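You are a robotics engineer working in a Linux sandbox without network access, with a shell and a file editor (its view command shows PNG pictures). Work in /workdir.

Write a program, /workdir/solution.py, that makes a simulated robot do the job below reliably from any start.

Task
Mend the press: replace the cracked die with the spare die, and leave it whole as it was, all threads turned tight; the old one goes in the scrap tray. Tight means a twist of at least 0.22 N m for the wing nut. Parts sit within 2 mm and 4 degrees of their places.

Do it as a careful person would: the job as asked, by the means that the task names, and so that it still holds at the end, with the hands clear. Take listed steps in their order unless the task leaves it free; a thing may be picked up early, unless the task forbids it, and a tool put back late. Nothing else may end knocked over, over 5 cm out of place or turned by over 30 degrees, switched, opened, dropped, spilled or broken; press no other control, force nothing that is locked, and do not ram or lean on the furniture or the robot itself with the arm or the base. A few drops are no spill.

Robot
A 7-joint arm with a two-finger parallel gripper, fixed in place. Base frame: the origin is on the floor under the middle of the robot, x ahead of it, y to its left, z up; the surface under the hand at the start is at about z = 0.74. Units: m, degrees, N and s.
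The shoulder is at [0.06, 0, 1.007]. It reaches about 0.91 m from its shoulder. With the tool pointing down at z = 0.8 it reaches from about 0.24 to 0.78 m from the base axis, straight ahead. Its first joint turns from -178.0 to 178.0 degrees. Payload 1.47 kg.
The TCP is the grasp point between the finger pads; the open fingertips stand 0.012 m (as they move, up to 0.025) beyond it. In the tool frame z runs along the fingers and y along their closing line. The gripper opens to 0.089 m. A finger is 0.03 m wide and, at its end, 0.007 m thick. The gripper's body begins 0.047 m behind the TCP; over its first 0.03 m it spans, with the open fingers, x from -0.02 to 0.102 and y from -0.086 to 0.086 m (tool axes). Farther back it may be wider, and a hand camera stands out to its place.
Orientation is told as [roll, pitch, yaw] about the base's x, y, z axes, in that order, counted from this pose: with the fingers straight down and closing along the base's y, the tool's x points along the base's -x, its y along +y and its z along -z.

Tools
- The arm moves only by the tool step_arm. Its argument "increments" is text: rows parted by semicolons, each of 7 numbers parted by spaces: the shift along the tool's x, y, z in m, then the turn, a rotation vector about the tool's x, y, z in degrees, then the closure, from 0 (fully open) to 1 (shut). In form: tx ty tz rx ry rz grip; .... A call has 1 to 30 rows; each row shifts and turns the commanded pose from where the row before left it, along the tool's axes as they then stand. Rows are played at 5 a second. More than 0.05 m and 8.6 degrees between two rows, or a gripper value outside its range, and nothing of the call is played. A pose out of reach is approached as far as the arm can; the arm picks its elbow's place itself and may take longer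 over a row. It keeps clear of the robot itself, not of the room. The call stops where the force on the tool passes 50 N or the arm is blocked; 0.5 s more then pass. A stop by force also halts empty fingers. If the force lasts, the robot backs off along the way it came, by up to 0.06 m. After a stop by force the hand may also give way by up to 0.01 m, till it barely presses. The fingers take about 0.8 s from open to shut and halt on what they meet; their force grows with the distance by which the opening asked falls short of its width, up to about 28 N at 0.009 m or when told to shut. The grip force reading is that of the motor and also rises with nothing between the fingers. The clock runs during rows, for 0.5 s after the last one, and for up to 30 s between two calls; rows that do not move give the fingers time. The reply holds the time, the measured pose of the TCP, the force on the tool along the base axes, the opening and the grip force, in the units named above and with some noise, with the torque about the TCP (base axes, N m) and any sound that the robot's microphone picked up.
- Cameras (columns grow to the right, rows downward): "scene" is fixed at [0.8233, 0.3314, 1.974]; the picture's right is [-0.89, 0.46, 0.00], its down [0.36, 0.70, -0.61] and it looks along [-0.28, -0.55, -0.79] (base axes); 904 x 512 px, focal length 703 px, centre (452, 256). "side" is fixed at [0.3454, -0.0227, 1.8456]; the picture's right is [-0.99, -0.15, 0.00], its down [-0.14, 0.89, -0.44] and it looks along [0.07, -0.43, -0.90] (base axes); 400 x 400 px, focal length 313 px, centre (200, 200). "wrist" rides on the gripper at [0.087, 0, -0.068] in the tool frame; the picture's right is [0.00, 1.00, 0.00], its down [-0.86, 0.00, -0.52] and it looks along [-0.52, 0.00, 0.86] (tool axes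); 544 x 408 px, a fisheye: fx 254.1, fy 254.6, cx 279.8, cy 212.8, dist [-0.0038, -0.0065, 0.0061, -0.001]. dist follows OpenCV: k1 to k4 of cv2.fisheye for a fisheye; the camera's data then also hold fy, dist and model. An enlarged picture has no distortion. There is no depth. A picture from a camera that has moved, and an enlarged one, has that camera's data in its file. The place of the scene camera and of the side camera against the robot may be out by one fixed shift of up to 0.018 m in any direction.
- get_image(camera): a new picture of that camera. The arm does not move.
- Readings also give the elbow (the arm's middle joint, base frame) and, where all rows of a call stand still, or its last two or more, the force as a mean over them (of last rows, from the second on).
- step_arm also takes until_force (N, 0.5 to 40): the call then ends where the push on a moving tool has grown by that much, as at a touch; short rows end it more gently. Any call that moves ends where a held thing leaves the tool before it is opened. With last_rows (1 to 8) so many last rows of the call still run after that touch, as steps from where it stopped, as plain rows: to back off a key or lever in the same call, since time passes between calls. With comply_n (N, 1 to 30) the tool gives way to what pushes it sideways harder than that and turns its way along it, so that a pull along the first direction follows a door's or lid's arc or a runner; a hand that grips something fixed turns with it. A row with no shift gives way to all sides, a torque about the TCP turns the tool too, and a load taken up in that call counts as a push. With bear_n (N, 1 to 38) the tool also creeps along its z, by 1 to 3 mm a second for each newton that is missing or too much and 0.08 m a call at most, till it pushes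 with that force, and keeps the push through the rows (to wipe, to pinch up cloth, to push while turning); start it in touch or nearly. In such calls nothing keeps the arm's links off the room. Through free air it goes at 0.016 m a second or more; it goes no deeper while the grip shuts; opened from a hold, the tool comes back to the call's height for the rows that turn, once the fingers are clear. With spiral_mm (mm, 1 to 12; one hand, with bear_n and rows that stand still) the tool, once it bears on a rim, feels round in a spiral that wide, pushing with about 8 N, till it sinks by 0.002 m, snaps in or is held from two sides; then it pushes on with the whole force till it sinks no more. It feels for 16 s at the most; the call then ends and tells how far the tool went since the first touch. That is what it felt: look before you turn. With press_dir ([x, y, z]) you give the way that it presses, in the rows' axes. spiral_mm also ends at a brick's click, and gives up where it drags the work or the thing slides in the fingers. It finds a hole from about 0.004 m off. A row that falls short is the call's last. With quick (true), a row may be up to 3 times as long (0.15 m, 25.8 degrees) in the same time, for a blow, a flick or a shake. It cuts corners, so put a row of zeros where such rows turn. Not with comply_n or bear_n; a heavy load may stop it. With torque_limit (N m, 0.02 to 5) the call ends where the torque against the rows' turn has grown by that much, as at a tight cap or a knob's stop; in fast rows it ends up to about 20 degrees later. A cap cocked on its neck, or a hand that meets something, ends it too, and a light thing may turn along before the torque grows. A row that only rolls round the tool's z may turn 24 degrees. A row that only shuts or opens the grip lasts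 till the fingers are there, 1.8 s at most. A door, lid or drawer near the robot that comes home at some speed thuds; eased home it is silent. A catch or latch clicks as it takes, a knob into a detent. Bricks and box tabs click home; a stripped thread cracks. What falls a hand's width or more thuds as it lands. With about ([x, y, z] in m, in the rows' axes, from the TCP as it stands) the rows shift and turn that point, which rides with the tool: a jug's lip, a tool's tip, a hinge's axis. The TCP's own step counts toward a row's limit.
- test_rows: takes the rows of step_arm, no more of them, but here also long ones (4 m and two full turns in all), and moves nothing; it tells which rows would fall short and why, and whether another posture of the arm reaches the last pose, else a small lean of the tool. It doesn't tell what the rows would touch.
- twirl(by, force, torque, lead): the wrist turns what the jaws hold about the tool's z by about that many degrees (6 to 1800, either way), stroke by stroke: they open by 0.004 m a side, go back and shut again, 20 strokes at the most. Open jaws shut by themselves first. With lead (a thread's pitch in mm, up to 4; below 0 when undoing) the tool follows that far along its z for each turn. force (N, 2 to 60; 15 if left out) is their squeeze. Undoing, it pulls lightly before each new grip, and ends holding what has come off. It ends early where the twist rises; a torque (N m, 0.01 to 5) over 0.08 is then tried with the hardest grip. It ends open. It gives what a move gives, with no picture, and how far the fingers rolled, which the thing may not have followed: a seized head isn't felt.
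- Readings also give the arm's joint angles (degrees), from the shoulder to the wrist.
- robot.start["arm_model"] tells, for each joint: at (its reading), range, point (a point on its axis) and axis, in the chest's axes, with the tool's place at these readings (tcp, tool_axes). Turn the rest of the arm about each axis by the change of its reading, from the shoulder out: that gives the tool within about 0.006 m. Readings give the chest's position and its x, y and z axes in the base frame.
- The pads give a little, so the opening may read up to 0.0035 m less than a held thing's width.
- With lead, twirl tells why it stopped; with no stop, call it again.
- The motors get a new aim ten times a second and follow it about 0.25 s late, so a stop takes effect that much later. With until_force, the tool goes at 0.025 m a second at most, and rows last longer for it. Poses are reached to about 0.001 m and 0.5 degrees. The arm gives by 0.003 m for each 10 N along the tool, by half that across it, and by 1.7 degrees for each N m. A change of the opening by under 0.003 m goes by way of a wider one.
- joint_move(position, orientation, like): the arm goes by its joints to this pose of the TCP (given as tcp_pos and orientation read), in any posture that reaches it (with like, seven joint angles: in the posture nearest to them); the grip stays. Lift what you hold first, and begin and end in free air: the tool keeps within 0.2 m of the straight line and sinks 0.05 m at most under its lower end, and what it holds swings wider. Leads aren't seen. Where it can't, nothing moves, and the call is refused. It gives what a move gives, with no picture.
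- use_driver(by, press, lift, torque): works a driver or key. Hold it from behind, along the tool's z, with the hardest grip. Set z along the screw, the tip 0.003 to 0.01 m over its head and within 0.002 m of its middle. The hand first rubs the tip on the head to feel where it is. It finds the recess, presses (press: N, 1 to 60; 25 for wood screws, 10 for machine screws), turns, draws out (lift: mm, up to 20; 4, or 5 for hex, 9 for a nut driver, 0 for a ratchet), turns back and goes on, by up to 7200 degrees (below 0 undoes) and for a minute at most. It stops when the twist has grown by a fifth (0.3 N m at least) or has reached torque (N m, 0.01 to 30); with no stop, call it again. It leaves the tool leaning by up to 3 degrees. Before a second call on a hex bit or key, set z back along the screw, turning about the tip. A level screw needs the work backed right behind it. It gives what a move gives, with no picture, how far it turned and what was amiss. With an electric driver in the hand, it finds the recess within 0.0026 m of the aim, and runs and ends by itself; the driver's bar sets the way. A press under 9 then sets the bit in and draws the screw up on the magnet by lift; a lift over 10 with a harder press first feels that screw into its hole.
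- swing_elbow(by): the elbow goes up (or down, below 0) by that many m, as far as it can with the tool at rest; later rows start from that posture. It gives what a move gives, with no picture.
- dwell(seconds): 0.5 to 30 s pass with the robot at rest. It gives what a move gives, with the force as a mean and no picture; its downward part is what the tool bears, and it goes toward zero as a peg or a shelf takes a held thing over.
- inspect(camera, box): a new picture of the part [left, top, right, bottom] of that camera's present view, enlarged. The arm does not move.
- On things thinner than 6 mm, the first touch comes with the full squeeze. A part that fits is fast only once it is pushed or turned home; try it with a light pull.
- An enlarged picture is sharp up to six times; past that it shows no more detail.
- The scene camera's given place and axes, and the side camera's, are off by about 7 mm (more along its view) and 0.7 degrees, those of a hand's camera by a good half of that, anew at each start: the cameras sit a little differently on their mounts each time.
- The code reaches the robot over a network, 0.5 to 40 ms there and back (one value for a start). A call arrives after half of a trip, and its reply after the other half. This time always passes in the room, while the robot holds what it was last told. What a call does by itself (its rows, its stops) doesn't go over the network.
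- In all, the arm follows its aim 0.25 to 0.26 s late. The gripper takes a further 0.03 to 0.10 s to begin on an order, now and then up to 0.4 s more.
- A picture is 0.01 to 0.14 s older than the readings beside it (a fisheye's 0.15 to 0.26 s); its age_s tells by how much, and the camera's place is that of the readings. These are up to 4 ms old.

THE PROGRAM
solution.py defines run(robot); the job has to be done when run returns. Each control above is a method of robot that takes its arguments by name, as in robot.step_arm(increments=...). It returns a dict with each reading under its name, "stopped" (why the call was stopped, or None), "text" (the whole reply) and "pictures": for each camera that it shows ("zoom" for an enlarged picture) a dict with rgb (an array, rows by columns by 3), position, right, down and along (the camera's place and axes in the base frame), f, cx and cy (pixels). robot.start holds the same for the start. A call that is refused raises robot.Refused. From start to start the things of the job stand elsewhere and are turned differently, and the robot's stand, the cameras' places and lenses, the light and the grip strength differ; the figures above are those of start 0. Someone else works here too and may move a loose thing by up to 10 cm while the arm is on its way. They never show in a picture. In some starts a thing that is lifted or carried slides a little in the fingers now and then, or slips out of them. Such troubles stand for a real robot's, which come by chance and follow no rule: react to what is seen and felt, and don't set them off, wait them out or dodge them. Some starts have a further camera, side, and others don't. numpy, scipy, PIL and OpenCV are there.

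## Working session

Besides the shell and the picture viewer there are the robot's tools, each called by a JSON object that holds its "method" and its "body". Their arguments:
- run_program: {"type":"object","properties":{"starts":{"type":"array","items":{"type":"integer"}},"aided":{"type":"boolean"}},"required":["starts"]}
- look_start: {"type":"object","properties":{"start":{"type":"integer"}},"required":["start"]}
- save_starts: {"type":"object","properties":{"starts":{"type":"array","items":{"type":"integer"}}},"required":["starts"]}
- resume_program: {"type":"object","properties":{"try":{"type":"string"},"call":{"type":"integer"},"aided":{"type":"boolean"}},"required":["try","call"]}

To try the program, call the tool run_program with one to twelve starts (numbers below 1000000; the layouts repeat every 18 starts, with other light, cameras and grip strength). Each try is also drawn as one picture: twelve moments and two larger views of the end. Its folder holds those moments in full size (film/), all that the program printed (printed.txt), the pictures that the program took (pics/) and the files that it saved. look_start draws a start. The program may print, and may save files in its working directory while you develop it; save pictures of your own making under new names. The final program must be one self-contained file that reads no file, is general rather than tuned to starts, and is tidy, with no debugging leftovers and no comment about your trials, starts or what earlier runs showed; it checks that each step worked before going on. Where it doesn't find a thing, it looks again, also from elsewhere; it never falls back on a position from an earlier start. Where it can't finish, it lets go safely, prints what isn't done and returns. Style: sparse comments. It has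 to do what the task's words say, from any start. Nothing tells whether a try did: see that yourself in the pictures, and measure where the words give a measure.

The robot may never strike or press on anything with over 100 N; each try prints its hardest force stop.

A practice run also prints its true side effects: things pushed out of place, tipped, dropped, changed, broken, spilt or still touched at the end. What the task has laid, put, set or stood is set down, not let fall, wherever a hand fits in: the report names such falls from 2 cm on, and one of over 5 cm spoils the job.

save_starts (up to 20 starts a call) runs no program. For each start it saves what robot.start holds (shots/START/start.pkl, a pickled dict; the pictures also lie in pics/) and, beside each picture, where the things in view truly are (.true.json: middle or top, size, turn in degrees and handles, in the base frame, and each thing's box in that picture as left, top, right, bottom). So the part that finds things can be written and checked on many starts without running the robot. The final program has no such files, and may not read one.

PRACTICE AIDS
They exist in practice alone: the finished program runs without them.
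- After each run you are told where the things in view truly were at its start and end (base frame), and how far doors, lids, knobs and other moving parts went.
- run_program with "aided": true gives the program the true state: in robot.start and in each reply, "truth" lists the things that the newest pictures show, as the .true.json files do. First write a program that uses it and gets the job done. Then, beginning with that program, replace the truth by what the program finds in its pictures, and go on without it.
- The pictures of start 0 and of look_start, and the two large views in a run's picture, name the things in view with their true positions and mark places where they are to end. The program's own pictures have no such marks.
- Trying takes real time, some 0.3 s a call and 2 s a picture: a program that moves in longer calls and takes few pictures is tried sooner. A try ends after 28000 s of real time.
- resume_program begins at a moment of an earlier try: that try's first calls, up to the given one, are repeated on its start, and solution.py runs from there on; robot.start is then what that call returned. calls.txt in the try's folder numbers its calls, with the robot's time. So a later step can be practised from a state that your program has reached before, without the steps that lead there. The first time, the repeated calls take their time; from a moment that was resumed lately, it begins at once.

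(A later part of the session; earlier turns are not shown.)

View /workdir/start0/pics/000_scene.png

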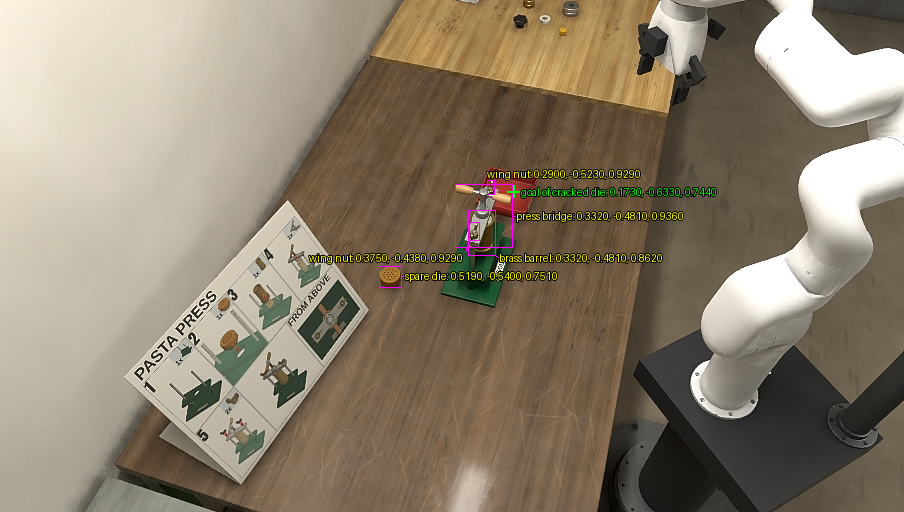

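```bash
cd /workdir; cat shots/0/pics/000_scene.true.json | tr -d ' \n'; echo; cat shots/0/pics/000_wrist.json | tr -d ' \n'; echo; cat dev/aided.py; cat dev/mont.py; python3 dev/mont.py /tmp/m.png 4 480 runs/017_start21/cal*.pkl runs/017_start23/cal*.pkl runs/017_start28/cal*.pkl
```

```text
{"time_s":0.0,"things":[{"name":"sparedie","centre":[0.519,-0.54,0.751],"size":[0.046,0.046,0.022],"yaw":-83.0,"tilt":0,"foot_top_z":[0.74,0.762],"box":[379,266,401,287]},{"name":"brassbarrel","centre":[0.332,-0.481,0.862],"size":[0.054,0.054,0.088],"yaw":-135.0,"tilt":0,"foot_top_z":[0.818,0.906],"box":[468,210,495,255]},{"name":"pressbridge","centre":[0.332,-0.481,0.936],"size":[0.15,0.112,0.097],"yaw":-135.0,"tilt":0,"foot_top_z":[0.888,0.985],"box":[455,184,512,247]},{"name":"wingnut","centre":[0.375,-0.438,0.929],"size":[0.039,0.018,0.022],"yaw":-135.0,"tilt":0,"foot_top_z":[0.918,0.939],"box":[469,222,479,240]},{"name":"wingnut","centre":[0.29,-0.523,0.929],"size":[0.039,0.018,0.022],"yaw":-135.0,"tilt":0,"foot_top_z":[0.918,0.939],"box":[487,180,494,194]},{"name":"scraptray","top":[0.173,-0.633,0.744],"size":[0.114,0.114],"yaw":-135.0}]}
{"position":[-0.0868,-0.4238,1.2293],"right":[0.0008,1.0,0.0002],"down":[0.8556,-0.0008,0.5178],"along":[0.5178,-0.0003,-0.8556],"f":254.1,"cx":279.8,"cy":212.8,"fy":254.6,"dist":[-0.0038,-0.0065,0.0061,-0.001],"model":"fisheye","age_s":0.201}
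HI=1.06
def travel(a,p,yaw,grip=None,hi=HI):
    a.move([*a.cp[:2],max(hi,0)],step=0.02,tail=0) if a.cp[2]<hi else None
    go(a,[p[0],p[1],hi],yaw,grip)
def inhand(a,name,tag):
    s=see(a,name,a.p)
    if s: print('   INHAND',tag,name,np.round(a.R.T@(s[0]-a.p)*1000,1),round(wrap(s[1]-yaw_of(a.R)),1),s[2],'op',a.last['opening'],'mF',a.last.get('mean force'))
    return s
def lower(a,z,force=3,step=0.002):
    a.move([*a.cp[:2],z],step=step,until_force=force,tail=0); a.show('lower')
def undo(a,n,ny):
    yaw=pick_yaw(a,n,[ny,ny+180],90); z=0.9575
    travel(a,n,yaw,G(0.02)); a.move([n[0],n[1],0.972],tail=2); 
    for k in range(20):
        a.move([n[0],n[1],z],step=0.008,tail=1); a.hold(1,1)
        a.rows([[0,0,0,0,0,-22.5,1]]*8+[[0]*6+[1]]*3); z+=0.000625
        if k in(0,1,5): a.show(f'turned {k}')
        if k>=10:
            a.rows([[0,0,-0.0035,0,0,0,1]]+[[0]*6+[1]]*3); a.show(f'pull {k}')
            if a.last['mean force'][2]>-2.0: break
            a.rows([[0,0,0.0035,0,0,0,1]])
        g=G(0.02); a.grip=g
        a.rows([[0]*6+[g],[0,0,-0.012,0,0,0,g],[0]*6+[g]]+[[0,0,0,0,0,22.5,g]]*8)
    a.move(a.cp+[0,0,0.02],step=0.005,tail=3); a.show('off')
def setdown(a,name,xy,yaw,ztouch,w,hi=HI):
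    inhand(a,name,'lifted')
    travel(a,xy,yaw,hi=hi); a.move([*xy,ztouch+0.012],tail=3); inhand(a,name,'over')
    lower(a,ztouch-0.006); a.hold(G(w),1); a.move(a.cp+[0,0,0.05],tail=2); print('parked',name,see(a,name,a.p))
def grasp(a,xy,yaw,z,w):
    travel(a,xy,yaw,G(w)); a.move([*xy,z+0.035],tail=2); a.move([*xy,z],step=0.005,until_force=5,tail=2); settle(a,[*xy,z]); a.show('at')
    a.hold(1,1); a.hold(n=3); a.show('shut')
def lift(a,d):
    a.move(a.cp+[0,0,d],step=0.004,tail=3); a.show('lift')
def strip(a,robot):
    c,cy,_=see(a,'brass barrel'); u=np.array([np.cos(np.radians(cy)),np.sin(np.radians(cy)),0]); v=np.array([u[1],-u[0],0])
    spots=dict(n0=c+v*0.14-u*0.05,n1=c+v*0.14+u*0.0,bridge=c+v*0.16+u*0.14,barrel=c+v*0.16-u*0.13)
    for i,s in enumerate([-1,1]):
        n,ny,_=see(a,'wing nut',c+u*s*0.06)
        undo(a,n,ny); p=spots[f'n{i}']
        setdown(a,'wing nut',p[:2],pick_yaw(a,p,[cy,cy+180]),0.74+0.0395,0.02)
        print(see(a,'press bridge'))
    c,cy,_=see(a,'press bridge')
    grasp(a,c[:2],pick_yaw(a,c,[cy+90,cy-90]),0.992,0.035); zoom(a,'bridge_g',a.p-[0,0,0.05],0.1,'wrist'); lift(a,0.06); zoom(a,'bridge_l',a.p-[0,0,0.05],0.1,'wrist'); zoom(a,'bridge_s',a.p-[0,0,0.08],0.08)
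    setdown(a,'press bridge',spots['bridge'][:2],yaw_of(a.cR),0.992-0.148,0.035,hi=1.07)
    c,_,_=see(a,'brass barrel')
    grasp(a,c[:2],pick_yaw(a,c,[cy+37,cy-37,cy+143,cy-143]),0.905,0.068); lift(a,0.03); zoom(a,'barrel_l',a.p-[0,0,0.05],0.07,'wrist'); zoom(a,'barrel_s',a.p-[0,0,0.08],0.06)
    setdown(a,'brass barrel',spots['barrel'][:2],yaw_of(a.cR),0.905-0.078,0.068)
    c,_,_=see(a,'cracked die')
    grasp(a,c[:2],pick_yaw(a,c,[cy+37,cy-37,cy+143,cy-143]),0.8385,0.062); lift(a,0.03); zoom(a,'die_l',a.p-[0,0,0.03],0.05,'wrist'); zoom(a,'hole_s',c,0.04)
    t=truth(robot.start,'scrap tray')[0]; t=np.array(t.get('top',t.get('centre')))
    setdown(a,'cracked die',t[:2],pick_yaw(a,t,[cy+90,cy-90]),0.8385-0.060,0.058)
import sys,pickle
from PIL import Image, ImageDraw
# usage: mont.py out cols width files...
out,cols,w=sys.argv[1],int(sys.argv[2]),int(sys.argv[3]); fs=sys.argv[4:]
ims=[]
for f in fs:
    im=Image.fromarray(pickle.load(open(f,'rb'))['pic']['rgb']) if f.endswith('pkl') else Image.open(f).convert('RGB')
    im=im.resize((w,int(im.height*w/im.width)),Image.LANCZOS); ImageDraw.Draw(im).text((3,3),f.split('/')[-1],fill=(255,255,0)); ims.append(im)
h=max(i.height for i in ims); M=Image.new('RGB',(w*cols,h*((len(ims)+cols-1)//cols)))
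for i,im in enumerate(ims): M.paste(im,(w*(i%cols),h*(i//cols)))
M.save(out)
```

View /tmp/m.png

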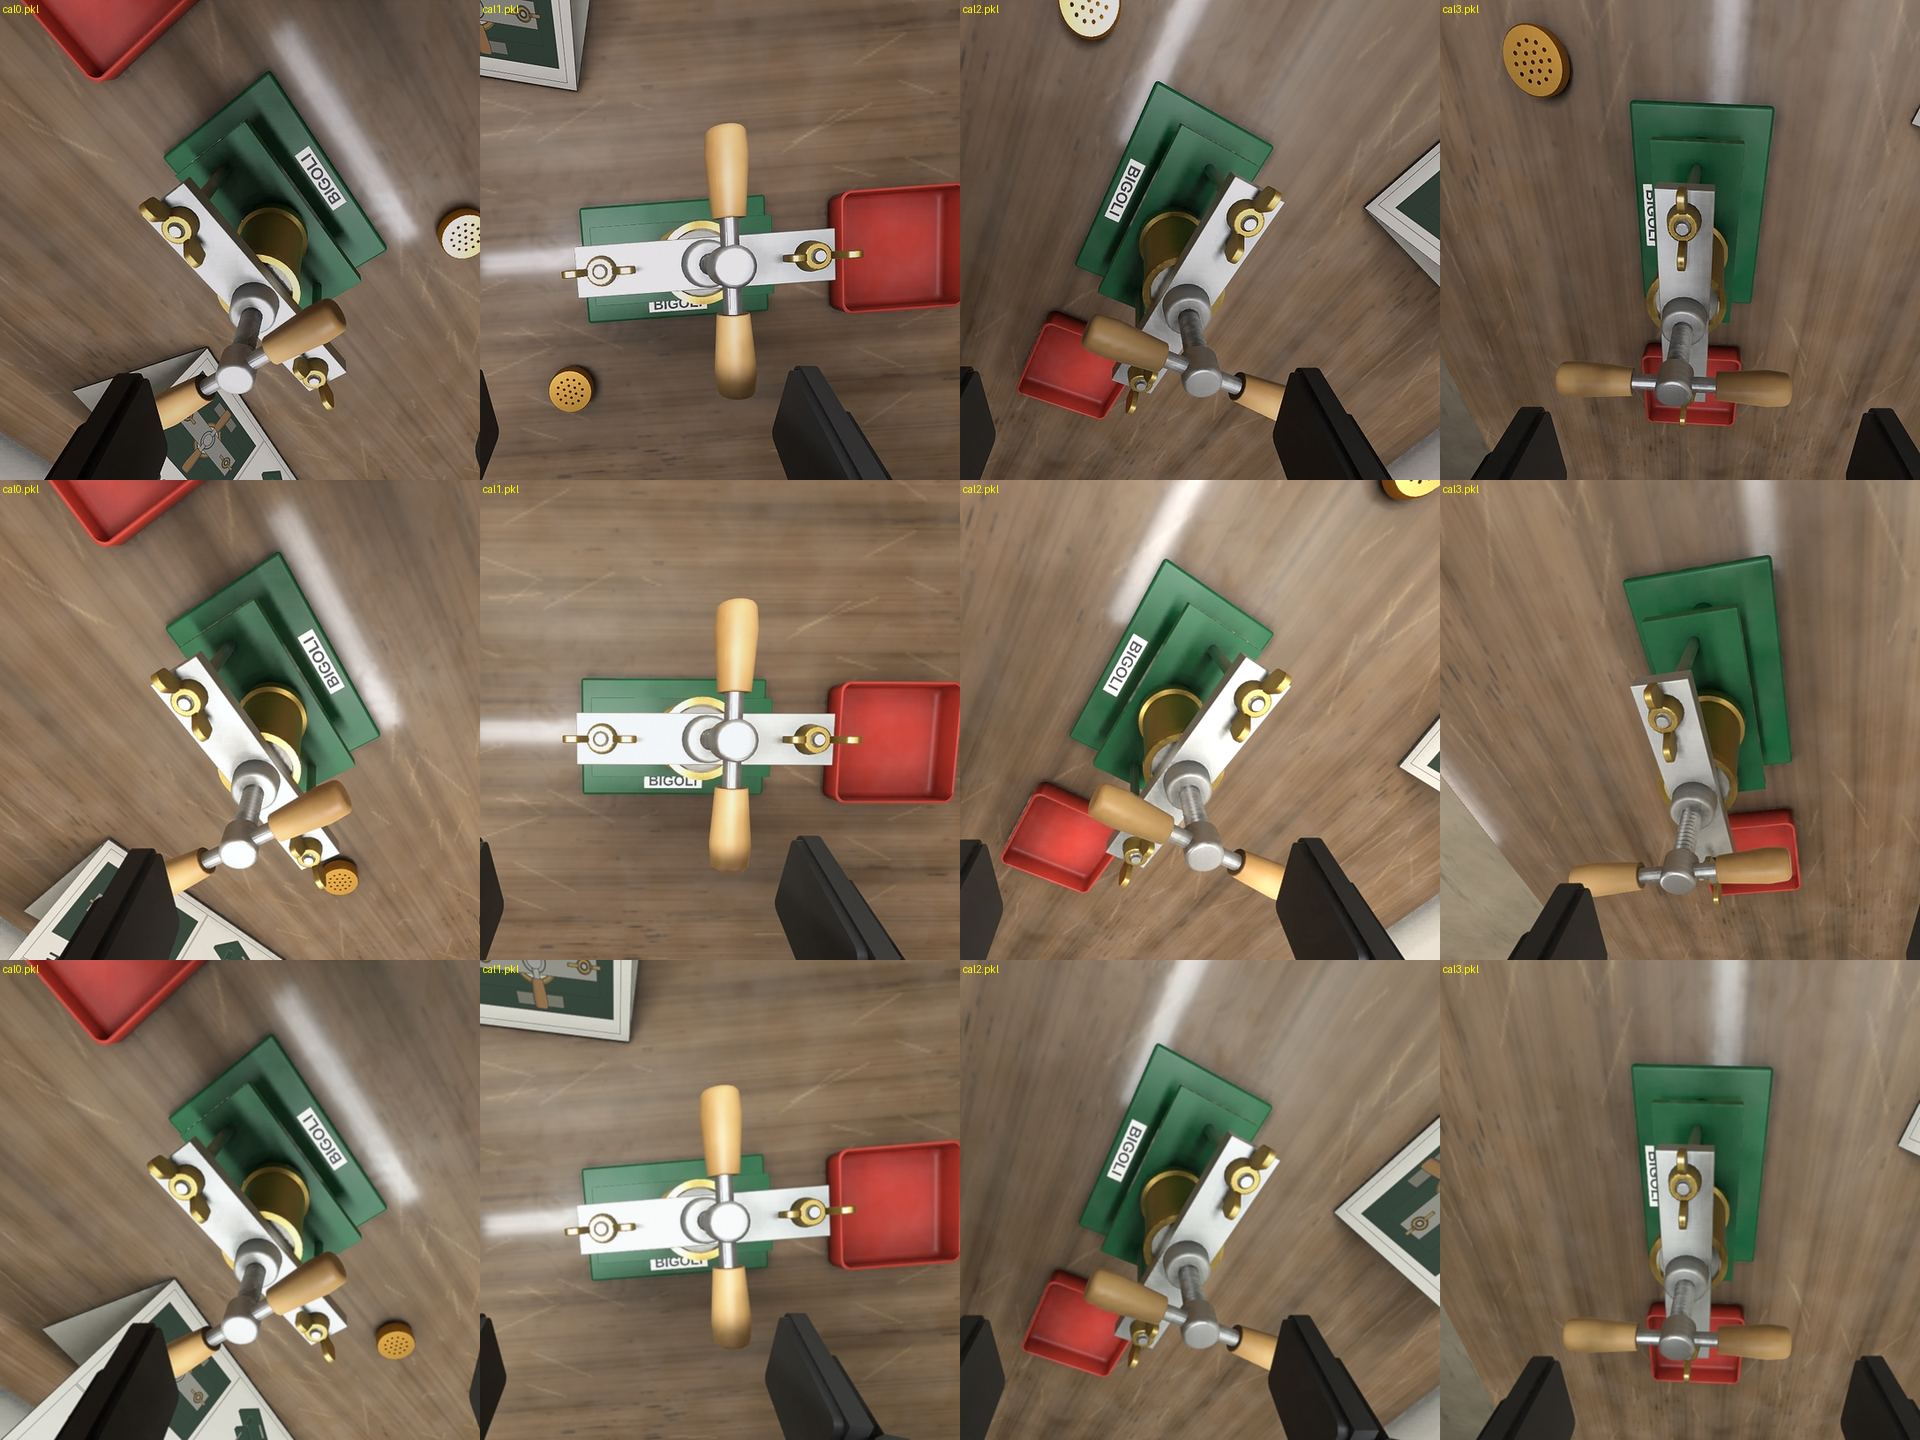

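```bash
cd /workdir; ls runs/015_start13 runs/008_start13 runs/003_start13 runs/016_start13; python3 dev/mont.py /tmp/m.png 4 480 runs/015_start13/{bridge_g,bridge_l,barrel_l,die_l,stand0,stand1,hole0,spare,spare_h,seated,barrel,bridge_s}.pkl
```

```text
runs/003_start13:
calls.txt
film.png
g0.pkl
g100.pkl
g25.pkl
g50.pkl
g75.pkl
g90.pkl
printed.txt
solution.py
w0.pkl
w1.pkl
w2.pkl
y0.pkl
y1.pkl
y2.pkl
z0.pkl
z1.pkl
z2.pkl

runs/008_start13:
barrel_l.pkl
barrel_s.pkl
bridge_g.pkl
bridge_l.pkl
bridge_s.pkl
calls.txt
die_l.pkl
die_s.pkl
film.png
hole_s.pkl
printed.txt
solution.py

runs/015_start13:
barrel.pkl
barrel_l.pkl
barrel_s.pkl
bridge_g.pkl
bridge_l.pkl
bridge_s.pkl
calls.txt
die_l.pkl
film.png
hole0.pkl
hole1.pkl
hole_s.pkl
printed.txt
seated.pkl
solution.py
spare.pkl
spare_h.pkl
spare_s.pkl
stand0.pkl
stand1.pkl

runs/016_start13:
calls.txt
film.png
printed.txt
solution.py
```

View /tmp/m.png

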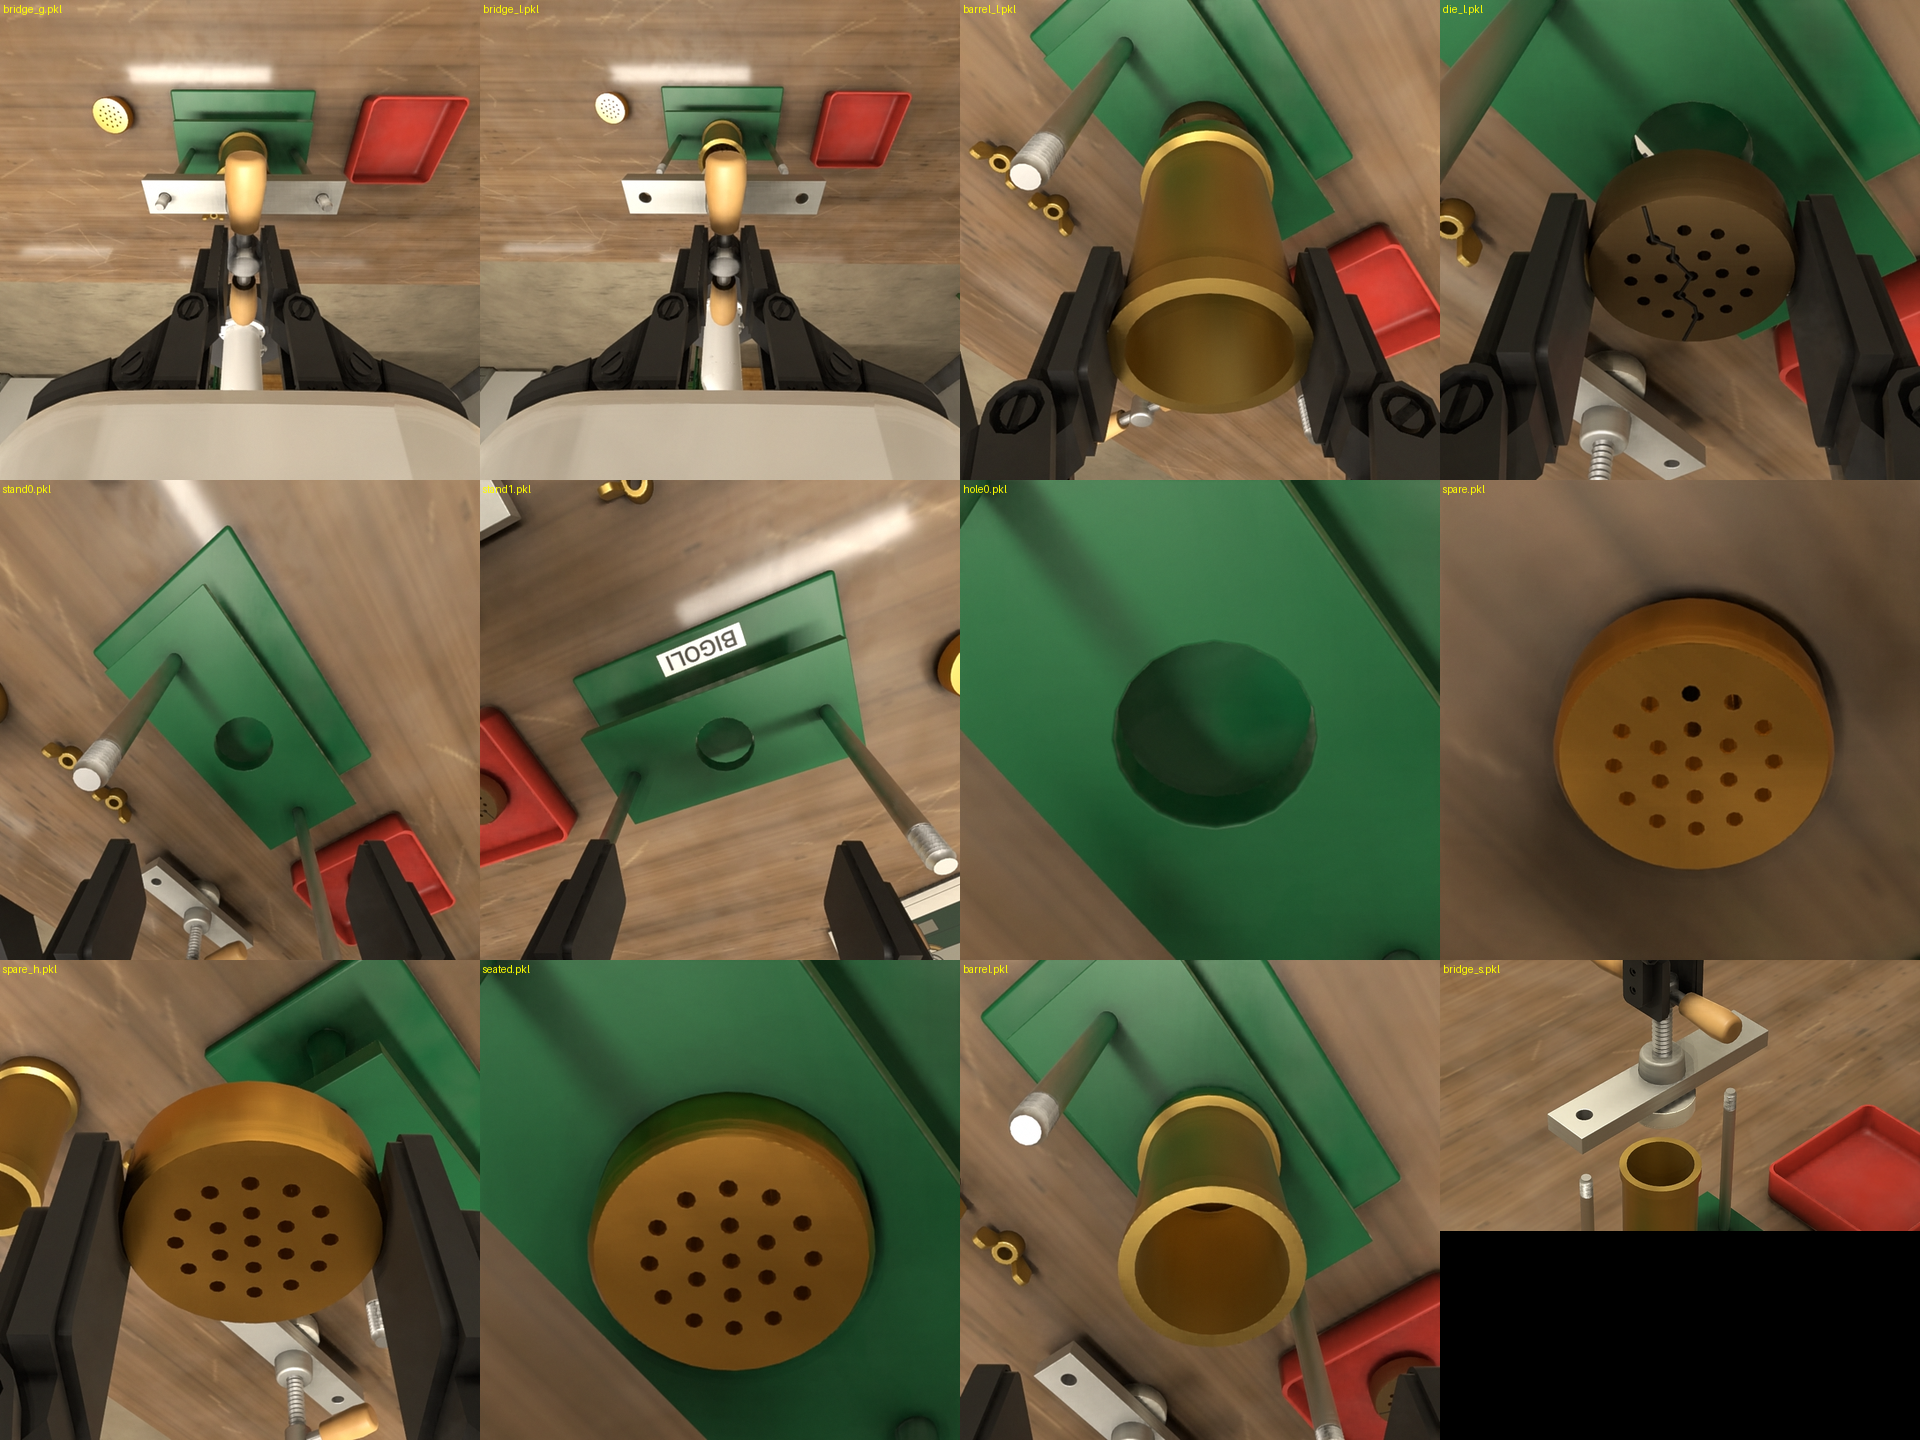

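```bash
cd /workdir; ls runs/017_start21 runs/017_start21/pics | head -50; python3 dev/mont.py /tmp/m.png 3 640 runs/003_start13/{y0,y1,y2}.pkl runs/008_start13/{barrel_s,die_s,bridge_s}.pkl
```

```text
runs/017_start21:
cal0.pkl
cal1.pkl
cal2.pkl
cal3.pkl
calls.txt
die.pkl
film
film.png
pics
printed.txt
scene.pkl
solution.py
wide.pkl
wide1.pkl
wide2.pkl

runs/017_start21/pics:
000_scene.json
000_scene.png
000_side.json
000_side.png
000_wrist.json
000_wrist.png
003_zoom.json
003_zoom.png
007_zoom.json
007_zoom.png
011_zoom.json
011_zoom.png
015_zoom.json
015_zoom.png
016_scene.json
016_scene.png
020_wrist.json
020_wrist.png
021_zoom.json
021_zoom.png
043_wrist.json
043_wrist.png
066_wrist.json
066_wrist.png
```

View /tmp/m.png

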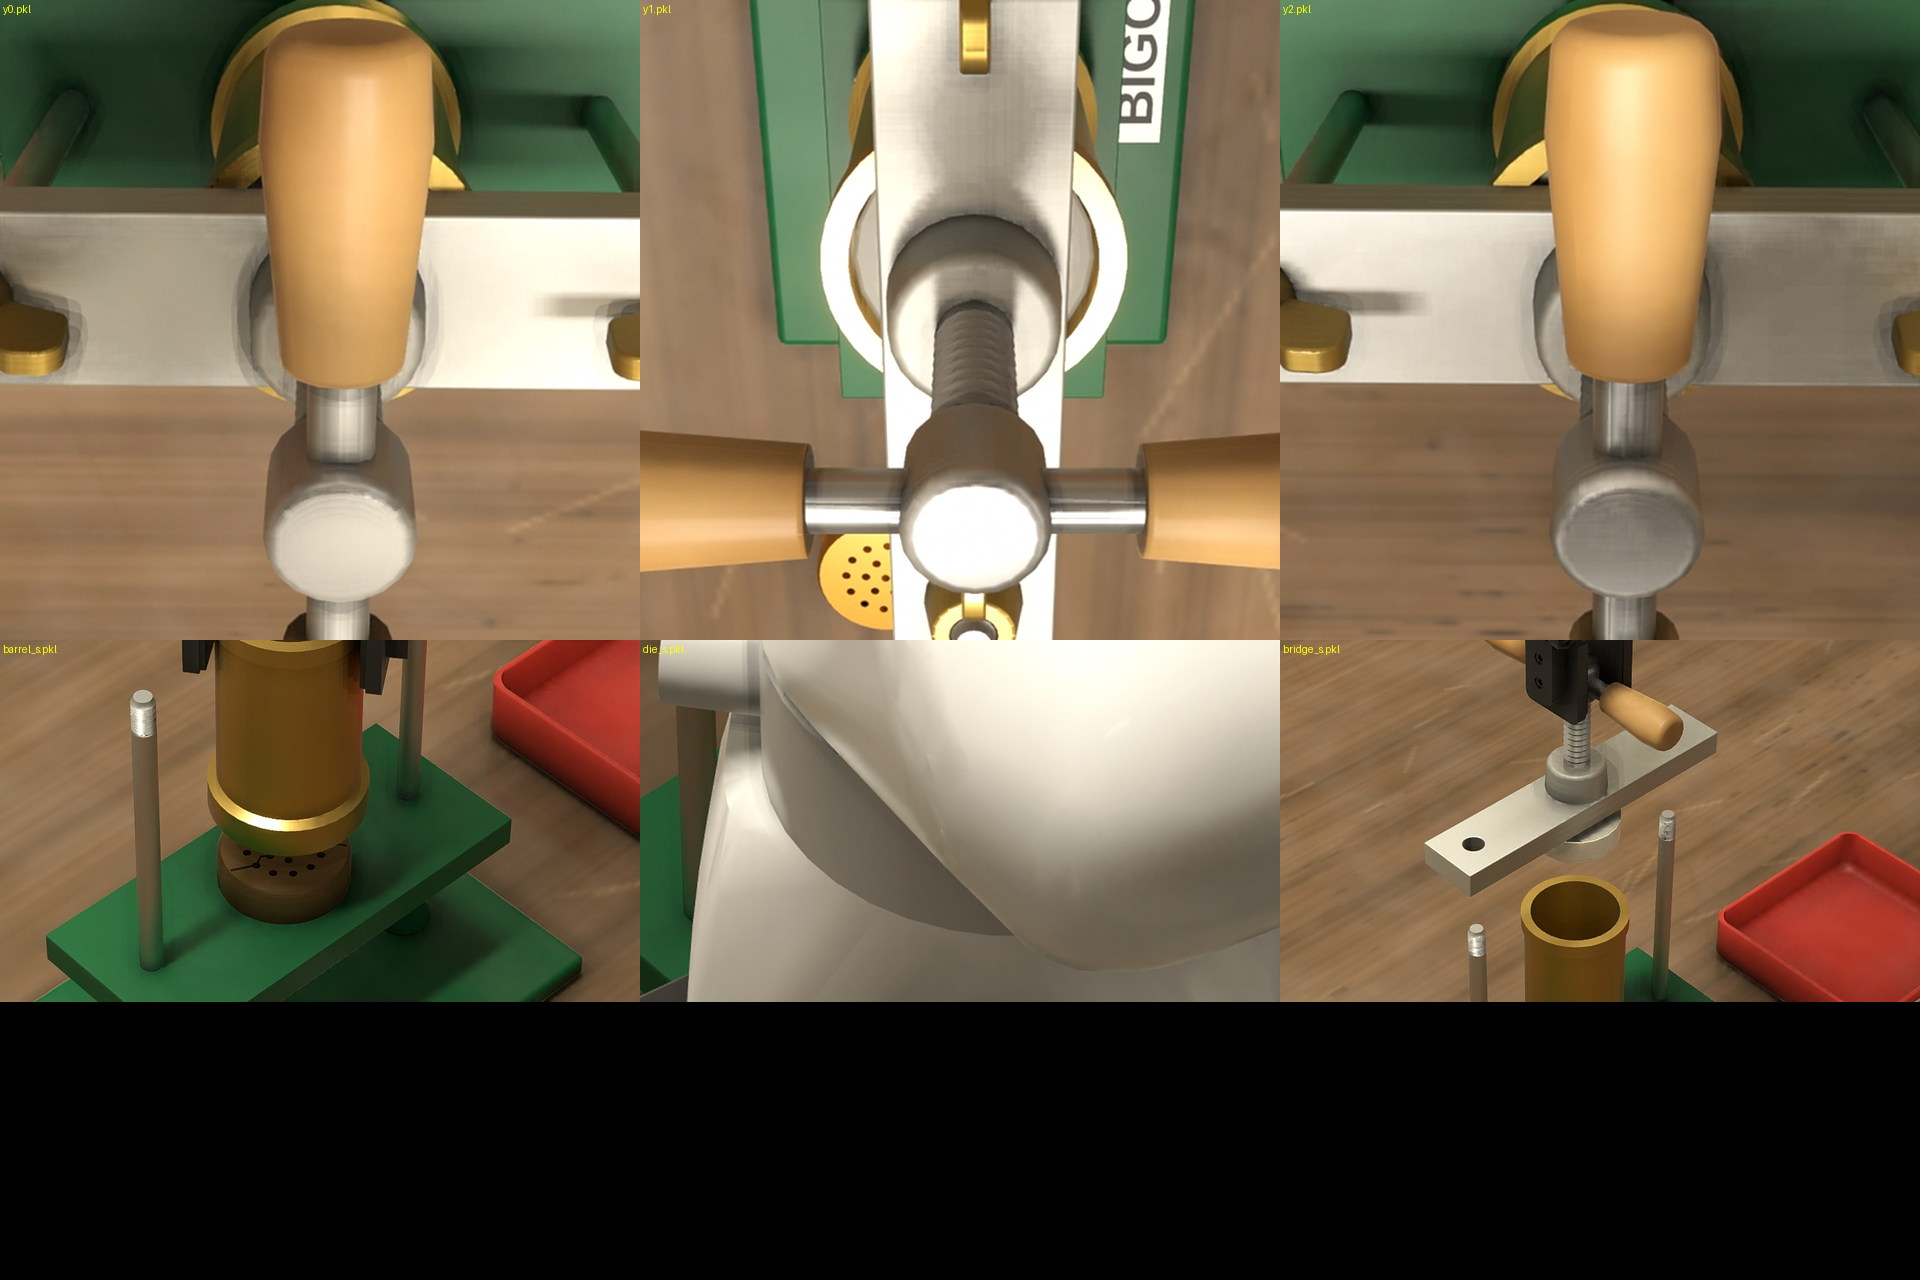

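```bash
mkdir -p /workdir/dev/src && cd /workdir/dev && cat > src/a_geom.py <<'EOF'
"""Replace the cracked die of a pasta press with the spare one."""
import cv2
import numpy as np
from scipy.optimize import least_squares
from scipy.spatial.transform import Rotation

MM = 0.001
X, Y, Z = np.eye(3)
DOWN = np.diag([-1.0, 1.0, -1.0])


# ---------------------------------------------------------------- geometry

def pose(p=(0, 0, 0), R=np.eye(3)):
    T = np.eye(4)
    T[:3, :3], T[:3, 3] = R, p
    return T


def spin(rotvec):
    return Rotation.from_rotvec(rotvec, degrees=True).as_matrix()


def rotvec(R):
    return Rotation.from_matrix(R).as_rotvec(degrees=True)


def apply(T, points):
    return points @ T[:3, :3].T + T[:3, 3]


def inv(T):
    return np.linalg.inv(T)


def norm(v):
    return np.linalg.norm(v, axis=-1)


def unit(v):
    return v / np.maximum(norm(v), 1e-12)[..., None]


def wrap(angle, period=360):
    return (angle + period / 2) % period - period / 2


def heading(v):
    return np.degrees(np.arctan2(v[1], v[0]))


def angle(a, b):
    return np.degrees(np.arctan2(norm(np.cross(a, b)), a @ b))


def shifted(T, by):
    return pose(T[:3, 3] + by, T[:3, :3])


def grid(reach, step):
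    """Level offsets that fill a square."""
    ticks = np.arange(-round(reach / step), round(reach / step) + 1) * step
    return np.stack(np.meshgrid(ticks, ticks, [0.0]), -1).reshape(-1, 3)


class Shape:
    """Convex solids, given in mm, with the edges that a camera can see on them."""
    SIDES = 16

    def __init__(self, spacing=2.0):
        self.spacing = spacing
        self.points, self.tangents = np.zeros((0, 3)), np.zeros((0, 3))
        self.cones, self.hulls = [], np.zeros((0, self.SIDES + 2, 4))

    def _edge(self, points, tangents):
        self.points = np.vstack([self.points, points * MM])
        self.tangents = np.vstack([self.tangents, np.broadcast_to(tangents, points.shape)])

    def _hull(self, normals, anchors):
        normals = unit(np.array(normals, float))
        planes = np.c_[normals, np.sum(normals * anchors, 1) * MM]
        self.hulls = np.vstack([self.hulls, np.resize(planes, (1, self.SIDES + 2, 4))])

    def _steps(self, length, least=1):
        count = max(least, round(length / self.spacing))
        return (np.arange(count)[:, None] + 0.5) / count

    def line(self, a, b, trim=0.0):
        a, b = np.array(a, float), np.array(b, float)
        along, length = unit(b - a), norm(b - a) - 2 * trim
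        if length > 0:
            self._edge(a + along * (trim + length * self._steps(length)), along)
        return self

    def circle(self, centre, radius, R=np.eye(3)):
        turn = 2 * np.pi * self._steps(2 * np.pi * radius, 8)
        cos, sin = np.cos(turn), np.sin(turn)
        self._edge(centre + radius * (cos * R[:, 0] + sin * R[:, 1]), cos * R[:, 1] - sin * R[:, 0])
        return self

    def prism(self, outline, low, high, R=np.eye(3), trim=0.0, edges=True):
        """A counter-clockwise outline, drawn out along the third axis of R."""
        foot, top = (np.c_[outline, np.full(len(outline), h)] @ R.T for h in (low, high))
        sides = np.cross(np.roll(foot, -1, 0) - foot, R[:, 2])
        self._hull([*sides, -R[:, 2], R[:, 2]], [*foot, foot[0], top[0]])
        for i in range(len(foot) if edges else 0):
            self.line(foot[i - 1], foot[i], trim).line(top[i - 1], top[i], trim).line(foot[i], top[i], trim)
        return self

    def box(self, xs, ys, zs, **options):
        return self.prism([(xs[0], ys[0]), (xs[1], ys[0]), (xs[1], ys[1]), (xs[0], ys[1])], *zs, **options)

    def lathe(self, profile, rims=(), at=(0, 0, 0), R=np.eye(3)):
        """A turned body of (radius, height) pairs; rims lists the pairs that are sharp."""
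        axis, turn = R[:, 2], 2 * np.pi * np.arange(self.SIDES)[:, None] / self.SIDES
        out = np.cos(turn) * R[:, 0] + np.sin(turn) * R[:, 1]
        for (r0, h0), (r1, h1) in zip(profile, profile[1:]):
            if h1 > h0:
                a, b = at + h0 * axis, at + h1 * axis
                self._hull([*(out * (h1 - h0) + axis * (r0 - r1)), -axis, axis], [*(a + 0.98 * r0 * out), a, b])
                if h1 - h0 > 2.5:
                    self.cones.append((a * MM, b * MM, r0 * MM, r1 * MM, self._steps(h1 - h0, 2)))
        for i in rims:
            self.circle(at + profile[i][1] * axis, profile[i][0], R)
        return self

    def add(self, other, T):
        self._edge(apply(T, other.points) / MM, other.tangents @ T[:3, :3].T)
        self.cones += [(apply(T, a), apply(T, b), *rest) for a, b, *rest in other.cones]
        normals = other.hulls[..., :3] @ T[:3, :3].T
        self.hulls = np.vstack([self.hulls, np.dstack([normals, other.hulls[..., 3] + normals @ T[:3, 3]])])
        return self

    def hides(self, points, eye):
        hidden = np.zeros(len(points), bool)
        for planes in self.hulls:
            depth = planes[:, 3] - 0.15 * MM - points @ planes[:, :3].T
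            rate = (eye - points) @ planes[:, :3].T + 1e-12
            enter = np.where(rate < 0, depth / rate, 0).max(1)
            hidden |= np.maximum(enter, 0) < np.where(rate > 0, depth / rate, 1).min(1)
        return hidden

    def edges(self, eye):
        """Points and tangents of the edges and outlines that are seen from eye."""
        points, tangents = [self.points], [self.tangents]
        for a, b, r0, r1, steps in self.cones:
            axis = unit(b - a)
            height = (eye - a) @ axis
            out = eye - a - height * axis
            cos = (r0 + (r1 - r0) * height / norm(b - a)) / max(norm(out), 1e-9)
            for side in (-1, 1) if abs(cos) < 0.9 else ():
                ray = cos * unit(out) + side * np.sqrt(1 - cos ** 2) * np.cross(axis, unit(out))
                run = b - a + (r1 - r0) * ray
                points.append(a + r0 * ray + steps * run)
                tangents.append(np.tile(unit(run), (len(steps), 1)))
        points, tangents = np.vstack(points), np.vstack(tangents)
        seen = ~self.hides(points, eye)
        return points[seen], tangents[seen]

EOF
cat > models_p.py <<'EOF'
# parametrised models for measuring the dimensions
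import numpy as np
exec(open('/workdir/dev/src/a_geom.py').read())
D=dict(bx=95,by=60,bz=10,sx=80,sy=35,sz0=60,sz1=72,hole=17,rod=4,rx=60,stud=3.9,tipr=3.1,rtop=191,
 barx=75,bary=15,bar0=166,bar1=178,bhole=5,boss=14,boss1=192,screw=5.5,hub=9.15,hub0=227,hub1=245,hz=236,hr=4,g0=20,g1=44,g2=54.5,gr0=6.5,gr1=8,gr2=7.3,pist=19.5,
 foot=27,foot1=10,foot2=13,body=24,col=24.8,col0=78,top=88,bore=20.5,
 die=23,diec=22,die1=14,dier1=7,dier2=14,dieh=1.25,nut0=9,nut1=7.5,nuth=10,nutb=4)
ALONG_Y=spin(-90*X)
def stand(d):
    s=Shape(4).box((-d['bx'],d['bx']),(-d['by'],d['by']),(0,d['bz']),trim=5)
    s.box((-d['sx'],d['sx']),(-d['sy'],d['sy']),(d['sz0'],d['sz1']),trim=1); s.spacing=2; s.circle(d['sz1']*Z,d['hole'])
    for k in (-1,1):
        s.spacing=4; s.lathe([(d['rod'],d['sz1']),(d['rod'],178)],at=k*d['rx']*X)
        s.spacing=1; s.lathe([(d['stud'],178),(d['stud'],d['rtop']-.8),(d['tipr'],d['rtop'])],[2],at=k*d['rx']*X)
    return s
def bridge(d):
    o=d['bar0']
    s=Shape(2).box((-d['barx'],d['barx']),(-d['bary'],d['bary']),(0,d['bar1']-o),trim=1)
    s.lathe([(d['pist'],-18),(d['pist'],-8)],[0,1]).lathe([(d['screw'],-8),(d['screw'],0)])
    s.lathe([(d['boss'],d['bar1']-o),(d['boss'],d['boss1']-o-1.5),(d['boss']-1.5,d['boss1']-o),(d['screw'],d['boss1']-o),(d['screw'],d['hub0']-o),(d['hub'],d['hub0']-o),(d['hub'],d['hub1']-o-1.5),(d['hub']-1.5,d['hub1']-o)],[0,6])
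    for k in (-1,1):
        s.circle(k*d['rx']*X+(d['bar1']-o)*Z,d['bhole'])
        s.lathe([(d['hr'],9),(d['hr'],d['g0']),(d['gr0'],d['g0']),(d['gr1'],d['g1']),(d['gr2'],d['g2']),(d['gr2']-1.5,56)],[2,4],at=(d['hz']-o)*Z,R=spin(-90*k*X))
    return s
def barrel(d):
    s=Shape(2).lathe([(d['foot'],0),(d['foot'],d['foot1']),(d['body'],d['foot2']),(d['body'],d['col0']),(d['col'],d['col0']),(d['col'],d['top'])],[0,1,2,5])
    return s.circle(d['top']*Z,d['bore'])
def die(d,holes=False):
    s=Shape(2).lathe([(16.5,-8),(16.5,0),(d['die'],0),(d['die'],d['die1']-1),(d['diec'],d['die1'])],[0,2,3])
    return s
def nut(d):
    s=Shape(1).lathe([(d['nut0'],0),(d['nut1'],d['nuth'])],[0,1]).circle(d['nuth']*Z,d['nutb'])
    return s
def press(d):
    s=Shape().add(stand(d),pose()).add(barrel(d),pose((d['bar0']-d['top'])*MM*Z)).add(bridge(d),pose(d['bar0']*MM*Z))
    for k in (-1,1): s.add(nut(d),pose((k*d['rx']*X+d['bar1']*Z)*MM))
    return s
EOF
cat > src/c_vis.py <<'EOF'
# ------------------------------------------------------------------ vision

class View:
    """A picture with its lens and its place; a wrist picture also knows the hand."""

    def __init__(self, picture, tool=None, opening=None):
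        self.lens, self.rgb, self.tool, self.opening = picture, np.asarray(picture["rgb"]), tool, opening
        self.camera = pose(picture["position"], np.array([picture[k] for k in ("right", "down", "along")]).T)
        tone = cv2.GaussianBlur(np.sqrt(self.rgb.astype(np.float32) + 8), (0, 0), 0.9)
        self.slopes = [cv2.Sobel(tone, cv2.CV_32F, i, 1 - i, scale=1 / 8) for i in (1, 0)]

    @property
    def eye(self):
        return self.camera[:3, 3]

    def project(self, points, camera=None):
        lens = self.lens
        q = apply(inv(self.camera if camera is None else camera), points)
        scale = 1 / np.maximum(q[..., 2], 1e-4)
        if lens.get("model") == "fisheye":
            off = np.maximum(norm(q[..., :2]), 1e-9)
            ray = np.arctan2(off, q[..., 2])
            scale = ray * np.polyval([*lens["dist"][::-1], 1], ray ** 2) / off
        return q[..., :2] * scale[..., None] * [lens["f"], lens.get("fy", lens["f"])] + [lens["cx"], lens["cy"]]

    def inside(self, pixels, margin=3):
        return np.all((pixels > margin) & (pixels < np.array(self.rgb.shape[1::-1]) - 1 - margin), -1)

    def covered(self, points, others=()):
        """Which points are out of the picture, or behind the fingers or other (shape, pose) pairs."""
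        hidden = ~self.inside(self.project(points))
        for shape, T in [*others, *([] if self.tool is None else [(hand_shape(self.opening), self.tool)])]:
            hidden |= shape.hides(apply(inv(T), points), apply(inv(T), self.eye))
        return hidden

    def edges(self, shape, T, others=()):
        points, tangents = shape.edges(apply(inv(T), self.eye))
        seen = ~self.covered(apply(T, points), others)
        seen &= norm(np.cross(tangents @ T[:3, :3].T, unit(apply(T, points) - self.eye))) > 0.25
        return points[seen], tangents[seen]

    def trace(self, points, tangents, T):
        """Pixels and unit normals of edge points."""
        pixels = self.project(apply(T, points))
        along = unit(self.project(apply(T, points + tangents * 0.2 * MM)) - pixels)
        return pixels, along[:, ::-1] * [1, -1]

    def match(self, pixels, normals, reach):
        """Offset to the likeliest edge along each normal, and how clear it is (0 to 1)."""
        steps = np.arange(-reach - 1, reach + 1.1, 0.5)
        along = normals[:, ::-1] * [-1, 1]
        spots = (pixels[:, None] + steps[:, None] * normals[:, None]).astype(np.float32)
        gx, gy = (np.mean([cv2.remap(g, spots + np.float32(k * along[:, None]), None, cv2.INTER_LINEAR)
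                           for k in (-1.5, 0, 1.5)], 0) for g in self.slopes)
        across, lengthwise = (norm(gx * v[:, :1, None] + gy * v[:, 1:, None]) for v in (normals, along))
        before, here, after = across[:, :-2], across[:, 1:-1], across[:, 2:]
        strength = np.maximum(here - 1.5 * lengthwise[:, 1:-1], 0) * (here >= before) * (here > after)
        clear = strength ** 2 / (strength ** 2 + 0.2 ** 2)
        best = np.arange(len(pixels)), np.argmax(strength ** 0.5 * np.exp(-(steps[1:-1] / reach) ** 2), 1)
        bend = np.minimum(before[best] - 2 * here[best] + after[best], -1e-6)
        return steps[1:-1][best[1]] + np.clip(0.25 * (before[best] - after[best]) / bend, -0.3, 0.3), clear[best]


def nudged(T, change, axes):
    """T moved by six numbers: a shift in mm and a turn in degrees, along the given axes."""
    return pose(T[:3, 3] + axes @ change[:3] * MM, spin(axes @ change[3:]) @ T[:3, :3])


def fit(views, shape, start, spread, others=(), reaches=(8, 5, 3, 2), axes=np.eye(3), mount_spread=None):
    """Pull a shape onto the edges in the views. Returns its pose and the share of edges found.

    spread tells how far the pose may stray; with mount_spread the camera's mount is fitted too.
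    """
    prior = np.maximum([*spread, *([] if mount_spread is None else mount_spread)], 1e-4)
    change, cameras = np.zeros(len(prior)), [view.camera for view in views]

    def camera(i, c):
        return cameras[i] if mount_spread is None else cameras[i] @ nudged(pose(), c[6:], np.eye(3))

    for reach in reaches:
        samples = [view.edges(shape, nudged(start, change[:6], axes), others) for view in views]
        used = [i for i, (points, _) in enumerate(samples) if len(points)]
        if sum(len(points) for points, _ in samples) < 12:
            return start, 0.0
        for _ in range(3):
            rates, offsets, clear = [], [], []
            for i in used:
                pixels, normals = views[i].trace(*samples[i], nudged(start, change[:6], axes))
                found = views[i].match(pixels, normals, reach)
                moved = [views[i].project(apply(nudged(start, c[:6], axes), samples[i][0]), camera(i, c))
                         for c in change + 0.01 * np.eye(len(change))]
                rates.append(np.sum((np.array(moved) - pixels) * normals, -1).T / 0.01)
                offsets.append(found[0])
                clear.append(found[1])
            rates, offsets, clear = np.vstack(rates), np.concatenate(offsets), np.concatenate(clear)
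            step = np.zeros(len(change))
            for scale in (1.0, 0.6, 0.35, 0.35):
                weighted = rates.T * clear / (1 + ((offsets - rates @ step) / (scale * reach)) ** 2) ** 2 / 4
                step = np.linalg.solve(weighted @ rates + np.diag(prior ** -2), weighted @ offsets - change / prior ** 2)
            change = change + step
            for i, view in enumerate(views):
                view.camera = camera(i, change)
    return nudged(start, change[:6], axes), float(np.mean(clear * np.exp(-((offsets - rates @ step) / 1.5) ** 2)))

EOF
cat > tools.py <<'EOF'
import pickle, json, glob, os
from PIL import Image, ImageDraw
NOMR=np.array([[0,1,0],[-0.8556,0,-0.5178],[-0.5178,0,0.8556]]).T
NOM=pose([0.0866,0,-0.0674],NOMR)
def ortho(R):
    u,_,v=np.linalg.svd(R); return u@v
NOM[:3,:3]=ortho(NOMR)
def load(f,mount=None):
    d=pickle.load(open(f,'rb')); pic=d['pic']; l=d['last']
    C=ortho(np.array([pic[k] for k in ('right','down','along')]).T)
    tool=pose(l['tcp_pos'],C@NOM[:3,:3].T)
    v=View(pic,tool,l['opening']); v.given=v.camera; v.camera=tool@(NOM if mount is None else mount); v.truth=d['truth']; v.name=f
    return v
def tr(v,name): return [t for t in v.truth if t['name']==name]
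def overlay(v,items,k=2,others=(),reach=None,crop=None):
    im=Image.fromarray(v.rgb).resize((v.rgb.shape[1]*k,v.rgb.shape[0]*k),Image.BICUBIC); dr=ImageDraw.Draw(im)
    for shape,T in items:
        P,t=v.edges(shape,T,others)
        if not len(P): continue
        px,n=v.trace(P,t,T); off,cl=v.match(px,n,2)
        for p,o,c in zip((px+0.5)*k-0.5,off,cl):
            col=(0,255,255) if c>0.3 and abs(o)<1 else (255,0,255) if c>0.3 else (0,0,255)
            dr.ellipse([p[0]-1,p[1]-1,p[0]+1,p[1]+1],fill=col)
    return im.crop([c*k for c in crop]) if crop else im
def sheet(ims,cols,out='/tmp/m.png',w=None):
    if w: ims=[i.resize((w,int(i.height*w/i.width)),Image.LANCZOS) for i in ims]
    W=max(i.width for i in ims);H=max(i.height for i in ims)
    M=Image.new('RGB',(W*cols,H*((len(ims)+cols-1)//cols)))
    for i,im in enumerate(ims): M.paste(im,(W*(i%cols),H*(i//cols)))
    M.save(out)
np.set_printoptions(precision=2,suppress=True,linewidth=160)
EOF
cat > src/b_hand.py <<'EOF'
def tip_length(opening):
    """How far the fingertips stand beyond the TCP."""
    return np.interp(opening, [0.015, 0.027, 0.044, 0.062, 0.075, 0.089], [0.025, 0.0248, 0.0236, 0.0207, 0.0172, 0.012])


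def hand_shape(opening):
    gap, tip = opening / MM / 2, tip_length(opening) / MM
    shape = Shape().box((-40, 40), (-55, 55), (-150, -45), edges=False)
    for R in (np.eye(3), spin(180 * Z)):
        shape.box((-17.5, 17.5), (gap - 0.5, gap + 9), (-45, tip + 1), R=R, edges=False)
        shape.box((-17.5, 17.5), (gap, gap + 16), (-45, tip - 14), R=R, edges=False)
        shape.box((-20, 20), (gap, gap + 45), (-60, tip - 40), R=R, edges=False)
    return shape

EOF
cat > t1.py <<'EOF'
import time
for f in ['models_p.py','src/b_hand.py','src/c_vis.py','tools.py']: exec(open('/workdir/dev/'+f).read())
S=press(D)
for st in [21]:
    vs=[load(f) for f in sorted(glob.glob(f'/workdir/runs/017_start{st}/cal*.pkl'))]
    t=tr(vs[0],'brass barrel')[0]; T=pose([*t['centre'][:2],0.74],spin(t['yaw']*Z)); t0=time.time()
    T,sc=fit(vs,S,T,[20,20,20,.1,.1,10],reaches=(20,14,8,5,3,2),mount_spread=[5,5,5,.6,.6,.6])
    M=inv(NOM)@inv(vs[0].tool)@vs[0].camera
    print(st,t['centre'],T[:3,3]*1000,heading(T[:3,0]),sc,M[:3,3]*1000,rotvec(M[:3,:3]),time.time()-t0)
    sheet([overlay(v,[(S,T)]) for v in vs],2,w=960)
EOF
python3 t1.py
```

```text
21 [0.474, -0.481, 0.862] [ 474.2  -480.47  740.48] -134.97728965841227 0.6281317949138565 [ 0.12  0.57 -2.07] [ 0.04 -0.06 -0.2 ] 1.0875041484832764
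```

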